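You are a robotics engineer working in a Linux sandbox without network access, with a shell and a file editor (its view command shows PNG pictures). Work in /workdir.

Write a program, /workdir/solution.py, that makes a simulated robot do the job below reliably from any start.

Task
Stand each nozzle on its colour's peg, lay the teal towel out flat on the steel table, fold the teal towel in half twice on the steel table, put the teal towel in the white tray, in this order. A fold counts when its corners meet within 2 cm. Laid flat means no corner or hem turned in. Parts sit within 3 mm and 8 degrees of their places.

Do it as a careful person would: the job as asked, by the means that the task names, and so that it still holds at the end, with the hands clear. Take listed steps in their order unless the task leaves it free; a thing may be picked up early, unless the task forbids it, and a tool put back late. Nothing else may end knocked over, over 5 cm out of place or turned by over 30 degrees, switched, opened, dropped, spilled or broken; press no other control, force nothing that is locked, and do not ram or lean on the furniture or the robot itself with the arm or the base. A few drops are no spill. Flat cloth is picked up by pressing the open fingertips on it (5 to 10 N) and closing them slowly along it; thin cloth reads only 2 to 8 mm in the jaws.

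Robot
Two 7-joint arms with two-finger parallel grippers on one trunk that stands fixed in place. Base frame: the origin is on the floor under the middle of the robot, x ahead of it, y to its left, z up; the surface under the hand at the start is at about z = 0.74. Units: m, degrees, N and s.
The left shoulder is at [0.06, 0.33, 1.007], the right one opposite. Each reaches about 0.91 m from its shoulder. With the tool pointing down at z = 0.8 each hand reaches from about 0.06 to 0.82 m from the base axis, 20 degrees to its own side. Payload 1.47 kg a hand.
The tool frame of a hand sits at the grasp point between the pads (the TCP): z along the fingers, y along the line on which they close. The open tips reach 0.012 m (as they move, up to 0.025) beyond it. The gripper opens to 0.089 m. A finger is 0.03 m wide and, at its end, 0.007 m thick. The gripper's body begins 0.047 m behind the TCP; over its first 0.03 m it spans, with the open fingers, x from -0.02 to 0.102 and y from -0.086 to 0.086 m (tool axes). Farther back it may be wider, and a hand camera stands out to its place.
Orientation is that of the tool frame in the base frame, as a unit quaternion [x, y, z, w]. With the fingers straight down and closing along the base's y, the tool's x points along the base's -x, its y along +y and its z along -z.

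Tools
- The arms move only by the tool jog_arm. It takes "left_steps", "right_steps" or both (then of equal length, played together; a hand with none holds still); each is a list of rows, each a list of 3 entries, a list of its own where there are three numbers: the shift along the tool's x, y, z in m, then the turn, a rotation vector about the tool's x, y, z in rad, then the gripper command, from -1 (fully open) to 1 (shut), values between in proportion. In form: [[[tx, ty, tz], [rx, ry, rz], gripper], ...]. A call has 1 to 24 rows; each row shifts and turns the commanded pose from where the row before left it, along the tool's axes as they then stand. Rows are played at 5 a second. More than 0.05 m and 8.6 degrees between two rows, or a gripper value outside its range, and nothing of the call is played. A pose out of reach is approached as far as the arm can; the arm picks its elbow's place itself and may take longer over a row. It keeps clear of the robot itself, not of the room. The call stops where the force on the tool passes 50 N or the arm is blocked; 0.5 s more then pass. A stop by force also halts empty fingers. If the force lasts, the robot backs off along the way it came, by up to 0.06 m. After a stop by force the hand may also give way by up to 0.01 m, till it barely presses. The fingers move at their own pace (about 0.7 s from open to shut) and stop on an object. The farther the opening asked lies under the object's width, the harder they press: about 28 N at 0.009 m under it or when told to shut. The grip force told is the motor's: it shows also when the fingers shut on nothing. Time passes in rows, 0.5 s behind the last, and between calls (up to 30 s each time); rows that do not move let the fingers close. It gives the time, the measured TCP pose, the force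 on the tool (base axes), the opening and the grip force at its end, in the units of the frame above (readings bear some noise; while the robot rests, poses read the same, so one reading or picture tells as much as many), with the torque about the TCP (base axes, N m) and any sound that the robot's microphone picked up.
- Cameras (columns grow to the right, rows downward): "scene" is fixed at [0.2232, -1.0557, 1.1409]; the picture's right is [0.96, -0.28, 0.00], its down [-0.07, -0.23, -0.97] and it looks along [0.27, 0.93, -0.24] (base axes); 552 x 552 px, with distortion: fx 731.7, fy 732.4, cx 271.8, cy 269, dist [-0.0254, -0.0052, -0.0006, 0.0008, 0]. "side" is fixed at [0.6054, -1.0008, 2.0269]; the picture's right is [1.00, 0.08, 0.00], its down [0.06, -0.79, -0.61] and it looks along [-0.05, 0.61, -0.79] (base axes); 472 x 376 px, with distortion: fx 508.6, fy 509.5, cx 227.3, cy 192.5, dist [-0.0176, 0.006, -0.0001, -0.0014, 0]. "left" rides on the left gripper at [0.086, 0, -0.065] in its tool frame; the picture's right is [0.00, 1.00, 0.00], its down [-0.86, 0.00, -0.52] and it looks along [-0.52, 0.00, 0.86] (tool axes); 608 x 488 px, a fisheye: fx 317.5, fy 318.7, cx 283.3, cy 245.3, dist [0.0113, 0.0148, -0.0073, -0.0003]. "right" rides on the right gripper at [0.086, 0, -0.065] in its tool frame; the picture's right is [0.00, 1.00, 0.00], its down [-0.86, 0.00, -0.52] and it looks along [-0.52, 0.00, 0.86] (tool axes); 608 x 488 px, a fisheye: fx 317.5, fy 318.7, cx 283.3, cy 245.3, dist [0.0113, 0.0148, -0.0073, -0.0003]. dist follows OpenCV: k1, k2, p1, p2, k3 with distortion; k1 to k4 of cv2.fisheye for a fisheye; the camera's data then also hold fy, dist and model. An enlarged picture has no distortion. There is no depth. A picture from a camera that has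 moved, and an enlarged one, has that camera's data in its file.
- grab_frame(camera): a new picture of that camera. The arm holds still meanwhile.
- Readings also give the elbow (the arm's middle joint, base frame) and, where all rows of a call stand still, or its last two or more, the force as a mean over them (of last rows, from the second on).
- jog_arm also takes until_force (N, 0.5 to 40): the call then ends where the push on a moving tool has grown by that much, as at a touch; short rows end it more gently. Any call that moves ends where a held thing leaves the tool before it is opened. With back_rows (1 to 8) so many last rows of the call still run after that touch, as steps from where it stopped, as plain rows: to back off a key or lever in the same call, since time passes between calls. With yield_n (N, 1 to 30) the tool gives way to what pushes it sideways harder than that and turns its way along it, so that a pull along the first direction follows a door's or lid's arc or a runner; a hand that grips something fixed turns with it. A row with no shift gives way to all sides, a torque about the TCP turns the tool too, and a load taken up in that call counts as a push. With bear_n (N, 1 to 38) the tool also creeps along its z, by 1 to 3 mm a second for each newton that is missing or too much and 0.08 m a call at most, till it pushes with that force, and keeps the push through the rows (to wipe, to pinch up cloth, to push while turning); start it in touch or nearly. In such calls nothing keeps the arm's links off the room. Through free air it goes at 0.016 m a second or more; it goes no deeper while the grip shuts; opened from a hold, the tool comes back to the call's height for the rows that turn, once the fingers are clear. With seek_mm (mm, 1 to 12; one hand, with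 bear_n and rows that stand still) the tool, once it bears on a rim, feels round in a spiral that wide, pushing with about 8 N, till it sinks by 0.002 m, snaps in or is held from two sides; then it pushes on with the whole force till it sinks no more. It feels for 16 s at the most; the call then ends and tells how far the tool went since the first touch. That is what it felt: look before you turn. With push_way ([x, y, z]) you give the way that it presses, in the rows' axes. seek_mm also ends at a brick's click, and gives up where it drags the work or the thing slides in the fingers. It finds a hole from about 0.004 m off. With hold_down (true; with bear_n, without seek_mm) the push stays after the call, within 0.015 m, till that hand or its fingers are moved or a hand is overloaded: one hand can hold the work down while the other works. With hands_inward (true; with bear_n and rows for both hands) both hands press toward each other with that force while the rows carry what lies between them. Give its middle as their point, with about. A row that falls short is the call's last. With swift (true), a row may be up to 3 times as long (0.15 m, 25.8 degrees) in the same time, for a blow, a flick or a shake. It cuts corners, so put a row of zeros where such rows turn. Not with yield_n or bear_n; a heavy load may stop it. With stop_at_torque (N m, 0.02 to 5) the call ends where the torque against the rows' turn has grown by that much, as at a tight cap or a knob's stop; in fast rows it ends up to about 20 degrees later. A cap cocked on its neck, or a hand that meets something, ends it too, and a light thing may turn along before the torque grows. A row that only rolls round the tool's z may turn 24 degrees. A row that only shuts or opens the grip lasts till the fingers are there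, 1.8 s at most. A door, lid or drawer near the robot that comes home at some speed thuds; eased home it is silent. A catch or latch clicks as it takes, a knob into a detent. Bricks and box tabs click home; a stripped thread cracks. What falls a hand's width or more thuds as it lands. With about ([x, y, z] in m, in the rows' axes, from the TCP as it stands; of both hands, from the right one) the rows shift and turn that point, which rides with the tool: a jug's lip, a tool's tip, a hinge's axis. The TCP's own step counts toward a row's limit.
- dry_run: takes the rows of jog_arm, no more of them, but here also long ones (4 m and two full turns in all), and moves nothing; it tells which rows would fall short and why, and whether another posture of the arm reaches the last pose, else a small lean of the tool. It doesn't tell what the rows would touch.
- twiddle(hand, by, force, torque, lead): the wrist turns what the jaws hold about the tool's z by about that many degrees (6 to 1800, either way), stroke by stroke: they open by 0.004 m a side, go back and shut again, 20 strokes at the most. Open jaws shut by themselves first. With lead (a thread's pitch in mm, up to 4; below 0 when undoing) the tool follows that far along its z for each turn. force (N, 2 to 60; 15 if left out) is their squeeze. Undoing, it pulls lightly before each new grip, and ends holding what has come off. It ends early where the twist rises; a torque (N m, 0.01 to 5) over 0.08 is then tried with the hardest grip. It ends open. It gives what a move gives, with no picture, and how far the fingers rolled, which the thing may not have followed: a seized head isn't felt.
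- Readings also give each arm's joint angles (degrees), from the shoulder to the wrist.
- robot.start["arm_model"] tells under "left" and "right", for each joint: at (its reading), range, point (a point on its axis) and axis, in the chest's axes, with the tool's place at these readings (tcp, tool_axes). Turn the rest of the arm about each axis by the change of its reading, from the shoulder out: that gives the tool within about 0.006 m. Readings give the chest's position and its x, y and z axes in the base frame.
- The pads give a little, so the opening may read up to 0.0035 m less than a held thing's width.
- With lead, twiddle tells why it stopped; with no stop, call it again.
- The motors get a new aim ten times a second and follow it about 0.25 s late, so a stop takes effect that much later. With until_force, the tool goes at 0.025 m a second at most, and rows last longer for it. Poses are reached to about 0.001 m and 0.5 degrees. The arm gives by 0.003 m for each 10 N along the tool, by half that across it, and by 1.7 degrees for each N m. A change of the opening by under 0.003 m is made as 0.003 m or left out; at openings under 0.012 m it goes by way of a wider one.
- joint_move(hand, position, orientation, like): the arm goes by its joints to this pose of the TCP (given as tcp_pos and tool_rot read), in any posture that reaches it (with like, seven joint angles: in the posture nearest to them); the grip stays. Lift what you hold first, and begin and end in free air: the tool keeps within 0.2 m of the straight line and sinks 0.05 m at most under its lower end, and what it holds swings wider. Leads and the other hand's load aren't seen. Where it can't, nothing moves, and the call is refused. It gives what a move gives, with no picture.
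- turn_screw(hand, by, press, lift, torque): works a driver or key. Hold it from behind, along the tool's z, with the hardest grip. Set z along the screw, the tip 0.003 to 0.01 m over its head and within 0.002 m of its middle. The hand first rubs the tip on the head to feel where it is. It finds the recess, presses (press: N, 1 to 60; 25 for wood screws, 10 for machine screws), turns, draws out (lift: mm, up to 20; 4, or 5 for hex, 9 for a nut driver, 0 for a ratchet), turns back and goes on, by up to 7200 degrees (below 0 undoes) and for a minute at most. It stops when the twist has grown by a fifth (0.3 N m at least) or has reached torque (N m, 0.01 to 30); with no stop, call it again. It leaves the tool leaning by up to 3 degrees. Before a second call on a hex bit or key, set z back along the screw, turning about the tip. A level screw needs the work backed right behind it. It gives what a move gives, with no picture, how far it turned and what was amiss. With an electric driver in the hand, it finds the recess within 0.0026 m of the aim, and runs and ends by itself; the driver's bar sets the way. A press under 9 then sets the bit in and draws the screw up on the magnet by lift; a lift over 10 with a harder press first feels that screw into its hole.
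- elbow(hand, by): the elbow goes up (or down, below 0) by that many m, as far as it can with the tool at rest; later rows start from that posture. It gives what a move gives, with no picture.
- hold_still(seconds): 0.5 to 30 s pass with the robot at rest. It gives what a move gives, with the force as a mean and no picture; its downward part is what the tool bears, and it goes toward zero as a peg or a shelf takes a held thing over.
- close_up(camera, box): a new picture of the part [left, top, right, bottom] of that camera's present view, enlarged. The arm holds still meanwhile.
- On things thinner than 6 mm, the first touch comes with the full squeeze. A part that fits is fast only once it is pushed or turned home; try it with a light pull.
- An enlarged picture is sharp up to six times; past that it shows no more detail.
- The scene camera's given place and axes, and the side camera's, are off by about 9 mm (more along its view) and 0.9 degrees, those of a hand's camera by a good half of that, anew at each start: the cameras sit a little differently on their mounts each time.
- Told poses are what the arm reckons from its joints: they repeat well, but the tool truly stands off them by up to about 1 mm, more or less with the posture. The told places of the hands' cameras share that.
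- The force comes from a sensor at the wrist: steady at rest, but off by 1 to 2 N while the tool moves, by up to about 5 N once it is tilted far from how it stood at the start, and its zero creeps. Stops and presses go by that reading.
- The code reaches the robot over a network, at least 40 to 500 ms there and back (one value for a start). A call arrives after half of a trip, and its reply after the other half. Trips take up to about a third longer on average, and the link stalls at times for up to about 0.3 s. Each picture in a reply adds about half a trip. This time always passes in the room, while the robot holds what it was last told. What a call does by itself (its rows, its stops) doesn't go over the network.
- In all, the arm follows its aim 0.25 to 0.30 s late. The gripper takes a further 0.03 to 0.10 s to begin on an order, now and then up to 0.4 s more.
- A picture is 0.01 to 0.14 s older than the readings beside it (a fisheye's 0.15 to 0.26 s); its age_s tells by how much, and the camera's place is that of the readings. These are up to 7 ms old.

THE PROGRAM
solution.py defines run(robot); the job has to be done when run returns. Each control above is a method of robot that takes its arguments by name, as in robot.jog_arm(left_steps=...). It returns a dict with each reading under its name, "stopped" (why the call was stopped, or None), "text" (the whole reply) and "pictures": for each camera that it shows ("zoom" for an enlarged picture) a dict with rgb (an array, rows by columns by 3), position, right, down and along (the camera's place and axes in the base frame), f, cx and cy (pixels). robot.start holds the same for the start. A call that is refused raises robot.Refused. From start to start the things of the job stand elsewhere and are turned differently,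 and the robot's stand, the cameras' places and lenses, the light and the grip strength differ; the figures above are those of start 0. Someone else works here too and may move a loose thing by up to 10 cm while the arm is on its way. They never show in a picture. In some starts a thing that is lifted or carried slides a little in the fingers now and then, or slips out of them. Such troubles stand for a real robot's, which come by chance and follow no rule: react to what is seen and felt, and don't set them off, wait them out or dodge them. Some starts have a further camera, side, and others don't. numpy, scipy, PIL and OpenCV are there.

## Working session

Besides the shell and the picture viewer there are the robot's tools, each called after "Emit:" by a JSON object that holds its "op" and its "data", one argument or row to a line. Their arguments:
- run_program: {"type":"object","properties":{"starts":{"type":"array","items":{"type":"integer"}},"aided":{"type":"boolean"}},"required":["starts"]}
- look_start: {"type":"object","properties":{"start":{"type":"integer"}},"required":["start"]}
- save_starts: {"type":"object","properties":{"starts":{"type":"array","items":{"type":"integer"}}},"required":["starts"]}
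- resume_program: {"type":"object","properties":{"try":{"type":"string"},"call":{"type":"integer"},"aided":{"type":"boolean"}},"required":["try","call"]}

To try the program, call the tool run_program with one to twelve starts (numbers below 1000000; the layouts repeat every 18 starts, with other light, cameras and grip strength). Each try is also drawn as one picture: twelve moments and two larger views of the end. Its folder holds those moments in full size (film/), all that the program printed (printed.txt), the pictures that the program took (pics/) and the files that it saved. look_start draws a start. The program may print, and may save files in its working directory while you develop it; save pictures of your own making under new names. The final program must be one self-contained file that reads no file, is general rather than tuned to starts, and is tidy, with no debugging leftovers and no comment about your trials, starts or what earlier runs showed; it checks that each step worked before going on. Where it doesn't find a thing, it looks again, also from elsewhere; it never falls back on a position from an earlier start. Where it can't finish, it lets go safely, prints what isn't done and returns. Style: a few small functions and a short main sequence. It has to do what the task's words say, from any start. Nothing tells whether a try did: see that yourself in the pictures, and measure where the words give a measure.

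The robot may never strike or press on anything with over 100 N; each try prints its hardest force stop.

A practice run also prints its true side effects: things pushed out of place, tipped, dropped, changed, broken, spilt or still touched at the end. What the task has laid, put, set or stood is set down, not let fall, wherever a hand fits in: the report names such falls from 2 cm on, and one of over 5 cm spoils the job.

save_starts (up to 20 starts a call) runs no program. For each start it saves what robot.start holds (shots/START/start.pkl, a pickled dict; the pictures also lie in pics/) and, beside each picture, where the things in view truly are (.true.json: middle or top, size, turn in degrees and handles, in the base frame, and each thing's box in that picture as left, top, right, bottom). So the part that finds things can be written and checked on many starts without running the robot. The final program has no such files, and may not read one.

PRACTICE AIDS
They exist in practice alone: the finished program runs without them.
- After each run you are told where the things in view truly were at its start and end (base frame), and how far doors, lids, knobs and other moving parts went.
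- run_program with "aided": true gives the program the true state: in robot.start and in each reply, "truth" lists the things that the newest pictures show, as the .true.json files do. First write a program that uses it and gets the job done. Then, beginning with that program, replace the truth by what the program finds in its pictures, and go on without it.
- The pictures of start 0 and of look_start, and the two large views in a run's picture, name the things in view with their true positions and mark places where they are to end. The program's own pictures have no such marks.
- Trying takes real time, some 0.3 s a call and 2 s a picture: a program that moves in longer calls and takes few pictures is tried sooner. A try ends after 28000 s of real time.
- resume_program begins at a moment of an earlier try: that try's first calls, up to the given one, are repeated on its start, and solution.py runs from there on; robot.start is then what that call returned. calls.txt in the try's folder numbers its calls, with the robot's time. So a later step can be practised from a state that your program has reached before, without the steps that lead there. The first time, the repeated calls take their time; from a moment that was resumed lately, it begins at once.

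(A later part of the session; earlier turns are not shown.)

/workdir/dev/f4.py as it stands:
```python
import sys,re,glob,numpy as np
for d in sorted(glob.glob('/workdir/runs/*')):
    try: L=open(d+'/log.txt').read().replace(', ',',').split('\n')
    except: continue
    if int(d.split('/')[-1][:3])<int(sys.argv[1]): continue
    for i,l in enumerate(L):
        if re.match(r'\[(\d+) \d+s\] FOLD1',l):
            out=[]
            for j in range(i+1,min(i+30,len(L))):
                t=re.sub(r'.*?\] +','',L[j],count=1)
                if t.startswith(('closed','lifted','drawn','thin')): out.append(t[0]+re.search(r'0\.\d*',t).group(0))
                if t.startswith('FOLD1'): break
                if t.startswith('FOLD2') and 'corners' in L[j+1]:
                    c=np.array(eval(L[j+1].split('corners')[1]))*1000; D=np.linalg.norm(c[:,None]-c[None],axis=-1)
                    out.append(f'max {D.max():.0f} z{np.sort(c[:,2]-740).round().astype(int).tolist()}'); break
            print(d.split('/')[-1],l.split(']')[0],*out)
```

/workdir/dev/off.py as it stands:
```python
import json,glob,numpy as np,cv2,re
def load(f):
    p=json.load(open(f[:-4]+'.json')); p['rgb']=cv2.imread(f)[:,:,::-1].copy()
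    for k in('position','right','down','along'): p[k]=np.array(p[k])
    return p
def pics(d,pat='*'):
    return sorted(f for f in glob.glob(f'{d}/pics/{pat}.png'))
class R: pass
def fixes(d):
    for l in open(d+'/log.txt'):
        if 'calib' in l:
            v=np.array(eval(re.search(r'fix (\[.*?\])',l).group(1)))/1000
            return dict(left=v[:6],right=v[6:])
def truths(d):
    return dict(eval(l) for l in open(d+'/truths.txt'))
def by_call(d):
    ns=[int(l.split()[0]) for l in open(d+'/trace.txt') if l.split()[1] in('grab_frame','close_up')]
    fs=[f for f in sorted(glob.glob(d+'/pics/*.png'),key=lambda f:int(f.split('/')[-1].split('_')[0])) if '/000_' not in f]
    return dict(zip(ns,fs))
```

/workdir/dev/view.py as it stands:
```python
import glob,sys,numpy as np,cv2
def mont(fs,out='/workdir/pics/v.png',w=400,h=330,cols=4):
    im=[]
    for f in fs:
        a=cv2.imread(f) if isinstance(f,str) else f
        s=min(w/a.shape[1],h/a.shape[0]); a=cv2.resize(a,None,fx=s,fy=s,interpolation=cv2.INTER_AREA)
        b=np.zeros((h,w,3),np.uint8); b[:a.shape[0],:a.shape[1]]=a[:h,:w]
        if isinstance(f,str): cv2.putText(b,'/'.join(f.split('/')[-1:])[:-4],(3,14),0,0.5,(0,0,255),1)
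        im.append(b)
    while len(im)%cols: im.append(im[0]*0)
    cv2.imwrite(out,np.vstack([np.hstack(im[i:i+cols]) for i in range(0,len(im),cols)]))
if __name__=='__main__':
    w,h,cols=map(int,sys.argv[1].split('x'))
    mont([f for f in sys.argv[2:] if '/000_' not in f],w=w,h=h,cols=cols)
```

View /workdir/pics/v.png

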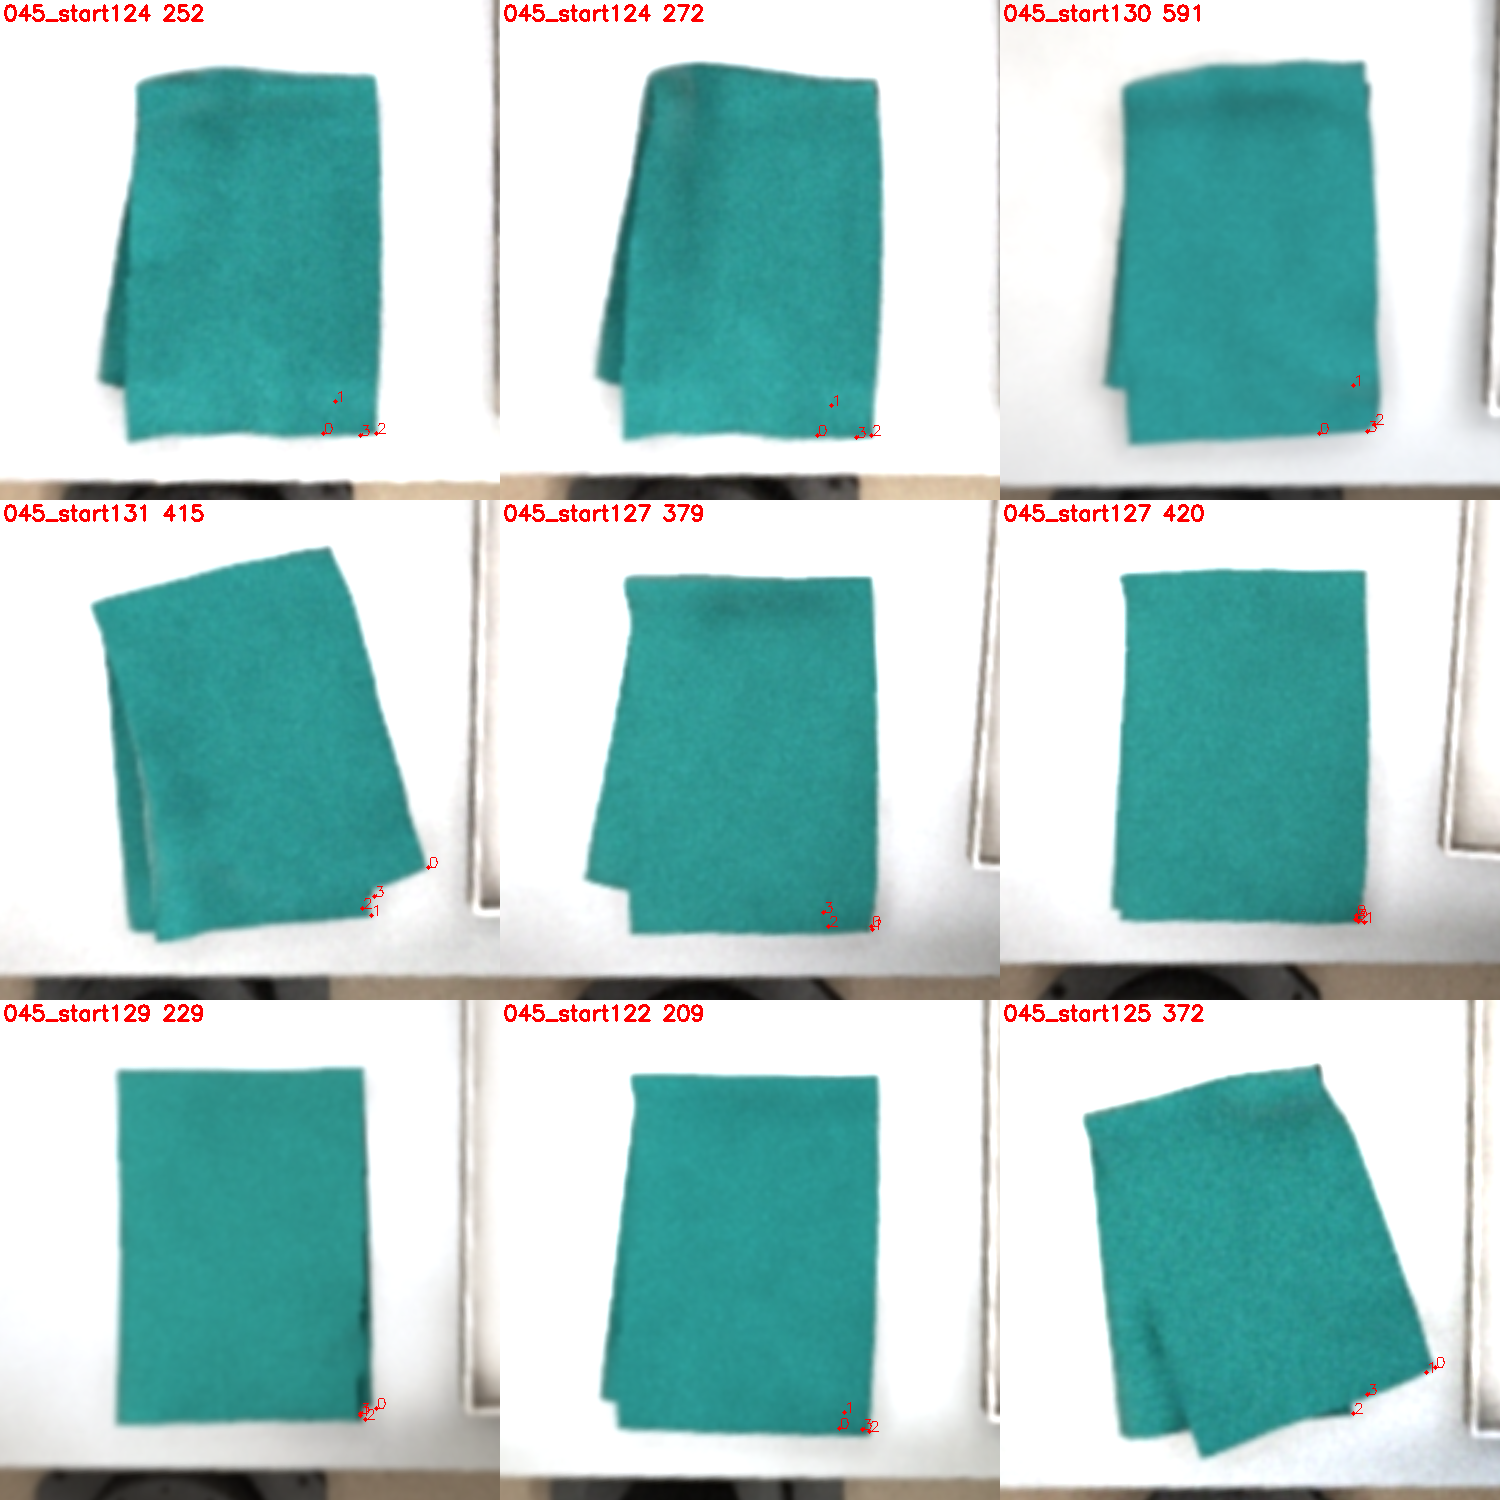

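```bash
cd /workdir/dev; for s in 120 122 123 124 125 126 127 128 129 130 131; do echo == $s; grep -E "SPREAD|FOLD1|plough |hem " ../runs/045_start$s/log.txt | grep -B4 FOLD1 | cut -c1-150; done; cat zs.py
```

```text
== 120
[191 340s] plough 1 {left:[[0.6594,0.0686],[0.7222,0.6917],0.0846]}
[199 356s] SPREAD sides 273 274 | 397 381 | 483 468 z[2, 1, 1, 14] open 0.98 err 3:10^14 0:5^2 2:2^1 1:1^1 | size [0.4,0.278] fill 0.956 blunt [6,2,2,
[199 356s] hem 1 [[3,0.031],[0,0.036]]
[218 390s] SPREAD sides 276 274 | 394 393 | 482 478 z[1, 1, 1, 1] open 0.99 err 3:3^1 0:6^1 2:1^1 1:3^1 | size [0.397,0.279] fill 0.974 blunt [0,4,0,3
[234 425s] FOLD1 sides 5 3 | 396 399 | 399 396 z[3, 4, 3, 1] open 0.52  | size [0.399,0.14] fill 0.983 blunt  flaws [5,8,7,7]
--
[520 976s] hem 1 [[1,0.035],[2,0.039]]
[539 1012s] SPREAD sides 268 262 | 389 389 | 474 468 z[1, 1, 1, 6] open 0.96 err 1:6^1 2:9^1 0:4^1 3:12^6 | size [0.393,0.276] fill 0.963 blunt [4,13,
[539 1012s] hem 1 [[1,0.034],[2,0.037]]
[558 1046s] SPREAD sides 270 270 | 390 389 | 476 472 z[1, 1, 3, 7] open 0.97 err 1:3^1 2:4^3 0:2^1 3:5^7 | size [0.395,0.279] fill 0.962 blunt [2,5,3,
[574 1075s] FOLD1 sides 3 11 | 395 389 | 395 389 z[2, 1, 1, 9] open 0.5  | size [0.396,0.142] fill 0.963 blunt  flaws [19,4,7,5]
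== 122
[149 220s] plough 1 {left:[[0.5246,0.0691],[0.9978,0.0665],0.085]}
[157 233s] SPREAD sides 272 277 | 398 340 | 463 455 z[12, 1, 1, 11] open 0.89 err 3:10^11 0:2^12 2:20^1 1:5^1 | size [0.395,0.282] fill 0.862 blunt [9
[157 233s] hem 1 [[3,0.04],[0,0.036]]
[176 264s] SPREAD sides 270 277 | 397 385 | 481 474 z[1, 1, 1, 1] open 0.98 err 3:6^1 0:7^1 2:2^1 1:9^1 | size [0.395,0.278] fill 0.952 blunt [5,5,3,1
[193 290s] FOLD1 sides 6 3 | 395 398 | 399 394 z[1, 2, 3, 1] open 0.51  | size [0.398,0.14] fill 0.967 blunt  flaws [8,7,9,8]
== 123
[157 257s] plough 1 {left:[[0.6883,0.1399],[0.9973,-0.0739],0.085] right:[[0.6781,-0.195],[0.9973,-0.0739],0.085]}
[165 272s] SPREAD sides 271 269 | 396 380 | 473 472 z[1, 1, 1, 1] open 0.97 err 3:5^1 0:3^1 2:2^1 1:6^1 | size [0.393,0.279] fill 0.957 blunt [6,0,4,0
[165 272s] hem 1 [[3,0.034],[0,0.034]]
[184 305s] SPREAD sides 267 274 | 396 389 | 474 479 z[3, 1, 1, 1] open 0.98 err 3:2^1 0:5^3 2:4^1 1:7^1 | size [0.395,0.278] fill 0.968 blunt [0,5,0,5
[200 340s] FOLD1 sides 3 5 | 396 397 | 394 399 z[1, 3, 2, 1] open 0.51  | size [0.399,0.14] fill 0.966 blunt  flaws [5,27,7,13]
== 124
[203 367s] plough 1 {left:[[0.6184,0.096],[1.0,-0.0],0.085] right:[[0.6366,-0.25],[1.0,-0.0],0.0778]}
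[211 383s] SPREAD sides 274 254 | 392 374 | 473 456 z[1, 3, 1, 19] open 0.99 err 3:21^19 0:3^1 2:16^1 1:7^3 | size [0.393,0.277] fill 0.97 blunt [17,5
[211 383s] plough 1 {left:[[0.6879,0.099],[0.9947,-0.1032],0.0682]}
[219 398s] SPREAD sides 274 265 | 392 384 | 473 472 z[1, 3, 1, 16] open 0.99 err 3:7^16 0:3^1 2:11^1 1:10^3 | size [0.393,0.277] fill 0.974 blunt [5,7
[235 439s] FOLD1 sides 6 6 | 396 396 | 400 392 z[3, 5, 2, 1] open 0.5  | size [0.396,0.141] fill 0.943 blunt  flaws [7,6,10,4]
--
[419 793s] plough 1 {left:[[0.625,0.0931],[0.9998,0.02],0.085] right:[[0.6038,-0.2513],[0.9998,0.02],0.085]}
[427 809s] SPREAD sides 253 265 | 361 376 | 472 427 z[2, 1, 1, 11] open 0.96 err 0:8^2 3:10^11 1:36^1 2:9^1 | size [0.387,0.274] fill 0.969 blunt [12,
[427 809s] hem 1 [[0,0.039],[3,0.035]]
[446 844s] SPREAD sides 272 272 | 393 395 | 481 477 z[1, 1, 1, 5] open 1.0 err 0:3^1 3:4^5 1:4^1 2:4^1 | size [0.394,0.276] fill 0.982 blunt [3,3,2,3]
[462 878s] FOLD1 sides 10 5 | 388 397 | 397 388 z[1, 1, 2, 1] open 0.51  | size [0.394,0.14] fill 0.979 blunt  flaws [5,8,8,36]
== 125
[313 565s] plough 1 {left:[[0.7565,0.192],[1.0,-0.0],0.0699]}
[321 580s] SPREAD sides 262 273 | 381 392 | 472 468 z[1, 1, 1, 1] open 0.97 err 1:8^1 2:8^1 0:9^1 3:7^1 | size [0.393,0.274] fill 0.962 blunt [10,11,1
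[321 580s] hem 1 [[1,0.036],[2,0.039]]
[340 615s] SPREAD sides 272 273 | 391 391 | 477 476 z[1, 1, 1, 1] open 0.99 err 1:2^1 2:4^1 0:2^1 3:3^1 | size [0.392,0.277] fill 0.978 blunt [4,7,3,5
[356 645s] FOLD1 sides 4 4 | 398 392 | 396 394 z[2, 1, 1, 1] open 0.52  | size [0.394,0.14] fill 0.979 blunt  flaws [12,8,5,7]
== 126
[171 305s] plough 1 {left:[[0.6883,0.1213],[0.9676,-0.2524],0.085]}
[179 320s] SPREAD sides 241 178 | 361 371 | 471 362 z[1, 1, 8, 4] open 0.86 err 3:99^4 0:5^1 2:63^8 1:43^1 | size [0.394,0.275] fill 0.859 blunt [70,8
[179 320s] hem 1 [[3,0.018],[0,0.037]]
[198 359s] SPREAD sides 273 269 | 396 380 | 479 467 z[1, 1, 1, 7] open 0.98 err 3:4^7 0:5^1 2:5^1 1:4^1 | size [0.396,0.275] fill 0.956 blunt [6,6,7,8
[214 390s] FOLD1 sides 12 33 | 394 393 | 406 381 z[2, 3, 5, 3] open 0.53  | size [0.404,0.145] fill 0.927 blunt  flaws [11,17,13,14]
--
[332 628s] hem 1 [[3,0.033],[0,0.038]]
[344 649s] SPREAD sides 238 254 | 362 382 | 474 416 z[1, 1, 1, 15] open 0.97 err 3:17^15 0:8^1 2:12^1 1:54^1 | size [0.397,0.275] fill 0.954 blunt [12
[344 649s] hem 1 [[3,0.033],[0,0.042]]
[363 687s] SPREAD sides 276 267 | 391 391 | 480 472 z[1, 1, 1, 10] open 0.99 err 3:3^10 0:7^1 2:3^1 1:1^1 | size [0.396,0.275] fill 0.983 blunt [3,8,2
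[379 721s] FOLD1 sides 6 2 | 392 397 | 398 391 z[1, 2, 3, 1] open 0.51  | size [0.4,0.139] fill 0.961 blunt  flaws [8,7,36,14]
== 127
[320 542s] plough 1 {left:[[0.6333,0.086],[0.9996,-0.0296],0.085] right:[[0.625,-0.2501],[0.9996,-0.0296],0.085]}
[328 557s] SPREAD sides 261 243 | 379 356 | 470 419 z[13, 13, 7, 1] open 0.96 err 1:6^13 2:4^7 0:9^13 3:49^1 | size [0.392,0.277] fill 0.955 blunt [5,
[328 557s] hem 1 [[1,0.034],[2,0.035]]
[347 590s] SPREAD sides 267 275 | 392 390 | 474 477 z[12, 1, 1, 2] open 0.98 err 1:4^1 2:3^1 0:6^12 3:1^2 | size [0.394,0.278] fill 0.971 blunt [3,5,3
[363 630s] FOLD1 sides 11 6 | 398 391 | 396 393 z[12, 1, 1, 4] open 0.52  | size [0.396,0.141] fill 0.957 blunt  flaws [8,7,10,7]
== 128
[158 266s] hem 1 [[3,0.039],[0,0.036]]
[177 302s] SPREAD sides 271 268 | 394 384 | 478 469 z[1, 5, 1, 1] open 0.98 err 3:7^1 0:6^1 2:9^1 1:13^5 | size [0.395,0.277] fill 0.961 blunt [13,8,1
[177 302s] hem 1 [[3,0.036],[0,0.039]]
[196 338s] SPREAD sides 271 271 | 395 387 | 477 474 z[1, 4, 1, 1] open 0.99 err 3:1^1 0:6^1 2:5^1 1:10^4 | size [0.393,0.278] fill 0.969 blunt [4,8,0,
[213 380s] FOLD1 sides 5 5 | 393 396 | 395 394 z[1, 4, 2, 1] open 0.52  | size [0.396,0.14] fill 0.968 blunt  flaws [7,10,6,5]
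== 129
[147 240s] hem -1 [[2,0.038],[1,0.039]]
[166 272s] SPREAD sides 170 173 | 391 391 | 434 420 z[1, 4, 1, 9] open 0.79 err 2:100^1 1:104^4 3:64^9 0:52^1 | size [0.391,0.225] fill 0.947 blunt [5
[166 272s] plough 1 {left:[[0.5786,0.0836],[1.0,0.0056],0.085] right:[[0.5799,-0.2544],[1.0,0.0056],0.085]}
[174 287s] SPREAD sides 264 273 | 381 387 | 475 462 z[1, 16, 1, 9] open 0.98 err 2:10^1 1:12^16 3:8^9 0:9^1 | size [0.392,0.276] fill 0.97 blunt [12,1
[190 323s] FOLD1 sides 9 10 | 393 390 | 395 388 z[2, 1, 1, 10] open 0.52  | size [0.392,0.137] fill 0.974 blunt  flaws [9,11,10,9]
== 130
[532 952s] plough 1 {left:[[0.5662,0.0918],[0.9997,-0.0238],0.085] right:[[0.5846,-0.2466],[0.9997,-0.0238],0.085]}
[540 965s] SPREAD sides 271 265 | 391 377 | 476 461 z[7, 1, 1, 14] open 0.98 err 3:5^14 0:8^7 2:4^1 1:12^1 | size [0.395,0.275] fill 0.969 blunt [6,11
[540 965s] hem 1 [[3,0.033],[0,0.038]]
[559 998s] SPREAD sides 272 270 | 389 384 | 473 471 z[11, 1, 1, 7] open 0.98 err 3:2^7 0:6^11 2:4^1 1:8^1 | size [0.391,0.277] fill 0.974 blunt [0,7,2
[575 1027s] FOLD1 sides 8 3 | 390 397 | 395 392 z[1, 7, 3, 1] open 0.51  | size [0.397,0.14] fill 0.975 blunt  flaws [10,6,7,17]
== 131
[355 661s] plough 1 {left:[[0.5872,0.094],[0.9991,-0.0421],0.085]}
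[363 676s] SPREAD sides 274 268 | 373 392 | 468 470 z[1, 1, 1, 1] open 0.96 err 1:2^1 2:3^1 0:2^1 3:14^1 | size [0.39,0.275] fill 0.961 blunt [5,9,4,1
[363 676s] hem 1 [[1,0.039],[2,0.038]]
[382 712s] SPREAD sides 273 271 | 389 392 | 474 478 z[1, 2, 1, 1] open 0.99 err 1:2^2 2:1^1 0:1^1 3:3^1 | size [0.39,0.275] fill 0.986 blunt [3,6,4,3]
[399 757s] FOLD1 sides 5 3 | 394 392 | 391 395 z[2, 1, 1, 1] open 0.51  | size [0.392,0.141] fill 0.965 blunt  flaws [14,9,9,13]
"""zs.py RUN: zoom pictures"""
import cv2,numpy as np,glob,sys
ims=[]
for r in sys.argv[1:]:
  d=glob.glob('/workdir/runs/'+r+'*')[0]
  for f in sorted(glob.glob(d+'/pics/*zoom*.png')):
    im=cv2.imread(f).astype(float); im=np.clip(im*200/np.percentile(im,80),0,255).astype(np.uint8)
    ims.append(cv2.putText(cv2.resize(im,(400,300),interpolation=cv2.INTER_AREA),r[:3]+' '+f.split('/')[-1][:3],(3,20),0,.7,(0,0,255),2))
ims+=[ims[0]*0]*(-len(ims)%4)
cv2.imwrite('/workdir/pics/v.png',np.vstack([np.hstack(ims[i:i+4]) for i in range(0,len(ims),4)]))
```

```bash
cd /workdir/dev; python f4.py 36 | cut -c1-150; grep -h -A5 "] scoop" ../runs/0{39,42,43,44,45}*/log.txt | grep -E "scoop|closed|lifted" | sed -E 's/^\[[0-9]+ [0-9]+s\] *//; s/closed \[\[([0-9.]+),.*/c\1/; s/lifted \[([0-9.]+)\]/l\1/' | tr '\n' ' ' | sed 's/scoop/\n/g' | sort | awk '{k=$1" "$2; $1="";$2=""; a[k]=a[k]" |"$0} END{for(k in a) print k": "a[k]}'
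```

```text
036_start67 [3 312s
036_start67 [43 374s
037_start67 [3 312s
037_start67 [43 364s
038_start67 [3 312s c0.0051 l0.0051 d0.0051 max 24 z[1, 2, 6, 9]
039_start72 [242 435s c0.0065 l0.0036 d0.0036 max 21 z[1, 1, 2, 6]
039_start74 [187 336s c0.0076 l0.0041 d0.0035 max 22 z[1, 1, 2, 3]
039_start75 [222 382s c0.0075 l0.0041 d0.0041 max 12 z[1, 2, 4, 6]
039_start76 [185 285s c0.0088 l0.0056 d0.0048 max 39 z[1, 1, 2, 2]
039_start77 [204 315s c0.0068 l0.0059 d0.0043 max 11 z[1, 2, 3, 5]
039_start78 [271 490s c0.0079 l0.004 d0.004 max 11 z[2, 2, 3, 8]
039_start79 [239 416s c0.0064 l0.0064 d0.0048 max 84 z[1, 1, 4, 5]
039_start81 [188 348s c0.0083 l0.0035 d0.0035 max 29 z[1, 2, 3, 3]
039_start82 [188 317s c0.0066 l0.0046 d0.0038 max 20 z[1, 2, 2, 3]
040_start101 [168 347s c0.0022 t0.0022
040_start102 [113 194s c0.0121 l0.0121 max 168 z[-20, -16, 1, 1]
040_start103 [122 225s c0.0068 l0.0033 t0.0033
040_start105 [133 249s c0.0044 l0.004 max 19 z[1, 2, 4, 6]
040_start94 [196 371s c0.0067 l0.0067 max 24 z[1, 2, 3, 4]
040_start99 [125 237s c0.006 l0.006 max 18 z[1, 2, 4, 5]
041_start99 [3 238s c0.002 l0.002 max 193 z[1, 4, 9, 12]
042_start108 [188 332s c0.012 l0.012 d0.0023 max 114 z[0, 1, 7, 10]
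042_start110 [302 579s c0.0067 l0.0067 d0.0061 max 97 z[1, 1, 5, 11]
042_start111 [282 477s c0.0048 l0.0044 d0.0044 max 85 z[1, 3, 4, 9]
042_start113 [195 338s c0.0064 l0.0036 d0.0036 max 33 z[1, 1, 1, 2]
042_start114 [388 658s c0.012 l0.012 d0.0024 max 173 z[-3, 1, 2, 3]
042_start115 [219 399s c0.0096 l0.0041 d0.0041 max 17 z[1, 1, 2, 4]
042_start118 [176 254s c0.0076 l0.0044 d0.0044 max 19 z[1, 2, 4, 7]
045_start120 [234 425s c0.012 l0.012 t0.012 max 396 z[1, 3, 3, 5]
045_start120 [574 1075s c0.008 l0.0053 d0.0048 max 10 z[1, 2, 4, 5]
045_start122 [193 290s c0.007 l0.0038 d0.0038 max 18 z[1, 1, 1, 2]
045_start123 [200 340s c0.0044 l0.0044 d0.0044 max 14 z[1, 2, 3, 5]
045_start124 [235 439s c0.0074 l0.0035 d0.0031 max 30 z[1, 1, 1, 1]
045_start124 [462 878s c0.0082 l0.0074 d0.0047 max 18 z[1, 1, 2, 4]
045_start125 [356 645s c0.006 l0.004 d0.0036 max 53 z[1, 1, 2, 2]
045_start126 [214 390s c0.0025 l0.0025 c0.0022 l0.0022 c0.0025 l0.0025
045_start126 [379 721s c0.0079 l0.0043 d0.004 max 14 z[1, 2, 2, 6]
045_start127 [363 630s c0.0086 l0.0043 d0.004 max 31 z[1, 1, 2, 15]
045_start128 [213 380s c0.0075 l0.0044 d0.0044 max 18 z[1, 1, 1, 2]
045_start129 [190 323s c0.0068 l0.0044 d0.0044 max 19 z[1, 1, 3, 13]
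045_start130 [575 1027s c0.0032 l0.0032 d0.0032 max 33 z[1, 1, 1, 1]
045_start131 [399 757s c0.0045 l0.004 d0.004 max 44 z[1, 2, 2, 4]
0.016 0.03:  |  5 c0. |  5 c0.0008 |  5 c0.0061 l0.0026 |  5 c0.0061 l0.0044 |  5 c0.0064 l0.0023 |  5 c0.0067 l0.0026
 :  | 
0.02 0.035:  |  5 c0. |  5 c0. |  5 c0. |  5 c0.0016 |  5 c0.0023 |  5 c0.0029 |  5 c0.007 l0.0026 |  5 c0.0072 l0.0047 |  5 c0.0076 l0.0024
0.036 0.05:  |  0 4 0.5 c0.0064 l0.0036 |  0 4 0.5 c0.0072 l0.0036 |  c0.002 |  c0.002 |  c0.0027 |  c0.0029 |  c0.0074 l0.002 |  c0.0076 l0.002 |  c0.0077 l0.0032
0.02 0.03:  |  0 c0. |  0 c0. |  0 c0. |  0 c0.0008 |  0 c0.0027 |  0 c0.0048 l0.0019 |  0 c0.0064 l0.0026 |  0 c0.0076 l0.0068 |  0 c0.0084 l0.0036 |  c0. |  c0.002 |  c0.0043 l0.0043 |  c0.0044 l0.0044 |  c0.0047 l0.0047 |  c0.0048 l0.002 |  c0.0048 l0.0044 |  c0.0048 l0.0044 |  c0.0048 l0.0048 |  c0.006 l0.0048 |  c0.0061 l0.0047 |  c0.0062 l0. |  c0.0064 l0.0061 |  c0.0064 l0.0064 |  c0.0065 l0.0061 |  c0.0067 l0.0019 |  c0.0068 l0.0056 |  c0.0068 l0.0065 |  c0.007 l0.0043 |  c0.0072 l0.0072 |  c0.0075 l0.0048 |  c0.0076 l0.004 |  c0.0076 l0.0043 |  c0.0079 l0.0076 |  c0.0081 l0.0048 |  c0.0082 l0.002 |  c0.0084 l0.006 |  c0.0104 l0.0029grep: ../runs/043*/log.txt: No such file or directory
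```

```bash
cd /workdir/dev; python t24.py 045_start121:118,155,174,207,238,274,309,328,336,382,416,451,485,519,538,572; python sm.py '045_start12[04-7]' | cut -c1-110
```

```text
== 045_start120 {limit:1250 seed:8}
95: 0.37 firstR[1,0.003] w2.3 h.448 s.453 >L[3,.004] w1.6 T0.407
129: 0.58 firstR[0,0.002] w2.1 h.478 s.475 >L[2,.005] w2.3 T0.440
163: 0.61 FLIP [[3,.033],[0,.052]] w2.3/2.1 T0.287
183: 0.89 PL1L
191: 0.98 PL1L
199: 0.98 SMOOTH [[3,.031],[0,.036]] w2.3/2.3 T0.302
218: 0.99 w2.3/2.3
234:FOLD1 0.52 w12.0 THIN[0.012]
247:FOLD2 0.52 w11.5 THIN[0.0115]
260:FOLD2 0.51 w11.5 THIN[0.0115]
273:FOLD2 0.51 w12.0 THIN[0.012]
286:FOLD2 0.5 w11.5 THIN[0.0115]
299:FOLD2 0.5
302: 0.5 firstL[3,0.131] w7.1 h.381 s.382 >R[0,.005] w3.7 T0.355
337: 0.44 FLIP [[2,.026],[0,.017]] w2.3/6.4 THIN[0.0023,0.0064]
350: 0.46 FLIP [[2,.019],[0,.022]] w2.3/3.2 T0.302
369: 0.54 firstR[3,0.003] w2.1 h.479 s.482 >L[1,.005] w2.1 T0.436
406: 0.55 FLIP [[1,.031],[2,.034]] w3.9/2.3 THIN[0.0039,0.0023]
419: 0.54 FLIP [[0,.042],[3,.036]] w2.3/3.9 T0.304
438: 0.39 firstR[2,0.003] w2.3 h.449 s.442 >L[0,.003] w1.6 T0.452 MISS467 MISS469
472: 0.6 FLIP [[1,.035],[2,.044]] w2.3/2.3 T0.289
492: 0.76 PL1LR
500: 0.8 PL1LR
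508: 0.96 SMOOTH [[1,.028],[2,.036]] THIN[0.,0.0055]
520: 0.95 SMOOTH [[1,.035],[2,.039]] w2.3/2.8 T0.293
539: 0.96 SMOOTH [[1,.034],[2,.037]] w2.3/2.3 T0.302
558: 0.97 w2.3/2.3
574:FOLD1 0.5 w5.3
590:FOLD2 0.26 w4.8
613:FOLD2 0.26 w4.4
628:END 0.26
== 045_start124 {limit:1250 seed:9}
87: 0.31 firstR[1,0.03] w2.7 h.465 s.47 >L[3,.004] w2.3 T0.426
121: 0.58 FLIP [[2,.035],[1,.032]] w2.7/3.5 T0.3
141: 0.42 firstL[3,0.005] w2.7 h.437 s.443 >R[1,.004] w2.3 T0.430
176: 0.57 FLIP [[3,.039],[0,.034]] w2.7/2.3 T0.302
195: 0.79 PL1LR
203: 0.87 PL1LR
211: 0.99 PL1L
219: 0.99 w2.7/2.3
235:FOLD1 0.5 w3.5
252:FOLD2 0.28 w0.0 THIN[0.]
272:FOLD2 0.28 w2.0 THIN[0.002]
287:FOLD2 0.27 w2.0 THIN[0.002]
302:FOLD2 0.27 THIN[0.0027]
316:FOLD2 0.29
319: 0.29 firstR[2,0.004] w3.5 h.369 s.363 >L[1,0.115]
346: 0.2 firstR[3,0.08] w2.3 h.431 s.435 >L[0,.004] w0.0 THIN[0.] >L[1,.015] w2.0 T0.397
392: 0.62 FLIP [[0,.036],[3,.032]] w2.3/2.3 T0.302
411: 0.72 PL1LR
419: 0.8 PL1LR
427: 0.96 SMOOTH [[0,.039],[3,.035]] w2.3/2.3 T0.302
446: 1.0 w2.3/2.3
462:FOLD1 0.51 w7.4
478:FOLD2 0.27 w4.3
501:FOLD2 0.26 w4.7
516:END 0.26
== 045_start125 {limit:1250 seed:7} stand71
134: 0.25 firstR[1,0.011] w2.4 h.438 s.435 >L[2,.004]
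158: 0.31 firstR[2,0.005] w0.0 THIN[0.]
171: 0.3 firstR[3,0.004] w2.0 h.458 s.461 >L[1,.003] w2.4 T0.435
205: 0.58 FLIP [[0,.034],[3,.063]] w2.4/2.4 T0.292
224: 0.41 firstL[1,0.004] w2.8 h.406 s.418 >R[3,.006] w2.8 T0.422
259: 0.56 FLIP [[1,.033],[2,.038]] w2.4/2.4 T0.302
278: 0.78 PL1LR
286: 0.87 PL1LR
294: 0.96 SMOOTH [[1,.036],[2,.037]] w2.0/2.4 T0.290
313: 0.96 PL1L
321: 0.97 SMOOTH [[1,.036],[2,.039]] w2.4/2.4 T0.302
340: 0.99 w2.4/2.4
356:FOLD1 0.52 w4.0
372:FOLD2 0.29 w6.0
396:FOLD2 0.27 w5.6
414:FOLD2 0.27 w4.0
432:FOLD2 0.28 w4.4
447:END 0.27
== 045_start126 {limit:1250 seed:5}
84: 0.34 firstR[1,0.003] w2.5 h.446 s.446 >L[3,.003] THIN[0.] >L[3,.004] w2.5 T0.416
128: 0.58 FLIP [[3,.04],[0,.034]] w3.6/2.5 T0.269
147: 0.77 PL1LR
155: 0.82 PL1LR
163: 0.85 PL1L
171: 0.85 PL1L
179: 0.86 SMOOTH [[3,.018],[0,.037]] w2.5/2.5 T0.334
198: 0.98 w2.2/2.2
214:FOLD1 0.53
217: 0.53 firstR[0,0.004] w2.5 h.457 s.463 >L[3,.004] w2.2 T0.446
252: 0.57 FLIP [[2,.034],[1,.034]] w2.5/2.9 T0.296
271: 0.75 PL1LR
279: 0.84 PL1LR
288: 0.89 PL1LR
297: 0.94 PL1R
305: 0.94 FLIP [[3,.033],[0,.038]] w2.5/2.5 T0.302
324: 0.79 PL1LR
332: 0.96 SMOOTH [[3,.033],[0,.038]] THIN[0.0014,0.0029]
344: 0.97 SMOOTH [[3,.033],[0,.042]] w2.5/2.5 T0.302
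363: 0.99 w2.9/2.5
379:FOLD1 0.51 w4.3
395:FOLD2 0.27 w7.2
418:FOLD2 0.27 w4.3
433:END 0.25
== 045_start127 {limit:1250 seed:4}
97: 0.26 firstR[1,0.023] w2.9 h.424 s.428 >LNone
121: 0.26 firstR[3,0.003] w1.4 h.421 s.428 >L[0,.005] w2.5 T0.316
156: 0.8 firstL[1,0.004] w2.2 h.446 s.449 >R[3,.004] w2.5 T0.430
190: 0.58 firstR[0,0.003] w2.5 h.362 s.449 >L[2,.004] w1.4 T0.455 MISS222 MISS223
226: 0.6 FLIP [[3,.038],[0,.043]] THIN[0.0025,0.]
238: 0.59 FLIP [[3,.043],[0,.05]] w2.2/1.1 LOST0.00 h.368 s.439
266: 0.36 firstL[0,0.005] w2.2 h.49 s.491 >R[2,.005] w2.5 T0.430
301: 0.73 FLIP [[1,.039],[2,.037]] w2.5/2.5 T0.284
320: 0.78 PL1LR
328: 0.96 SMOOTH [[1,.034],[2,.035]] w2.5/2.5 T0.301
347: 0.98 w2.5/2.5
363:FOLD1 0.52 w4.3
379:FOLD2 0.28 w7.6
402:FOLD2 0.27 w4.7
420:FOLD2 0.26 w4.3
435:END 0.26
```

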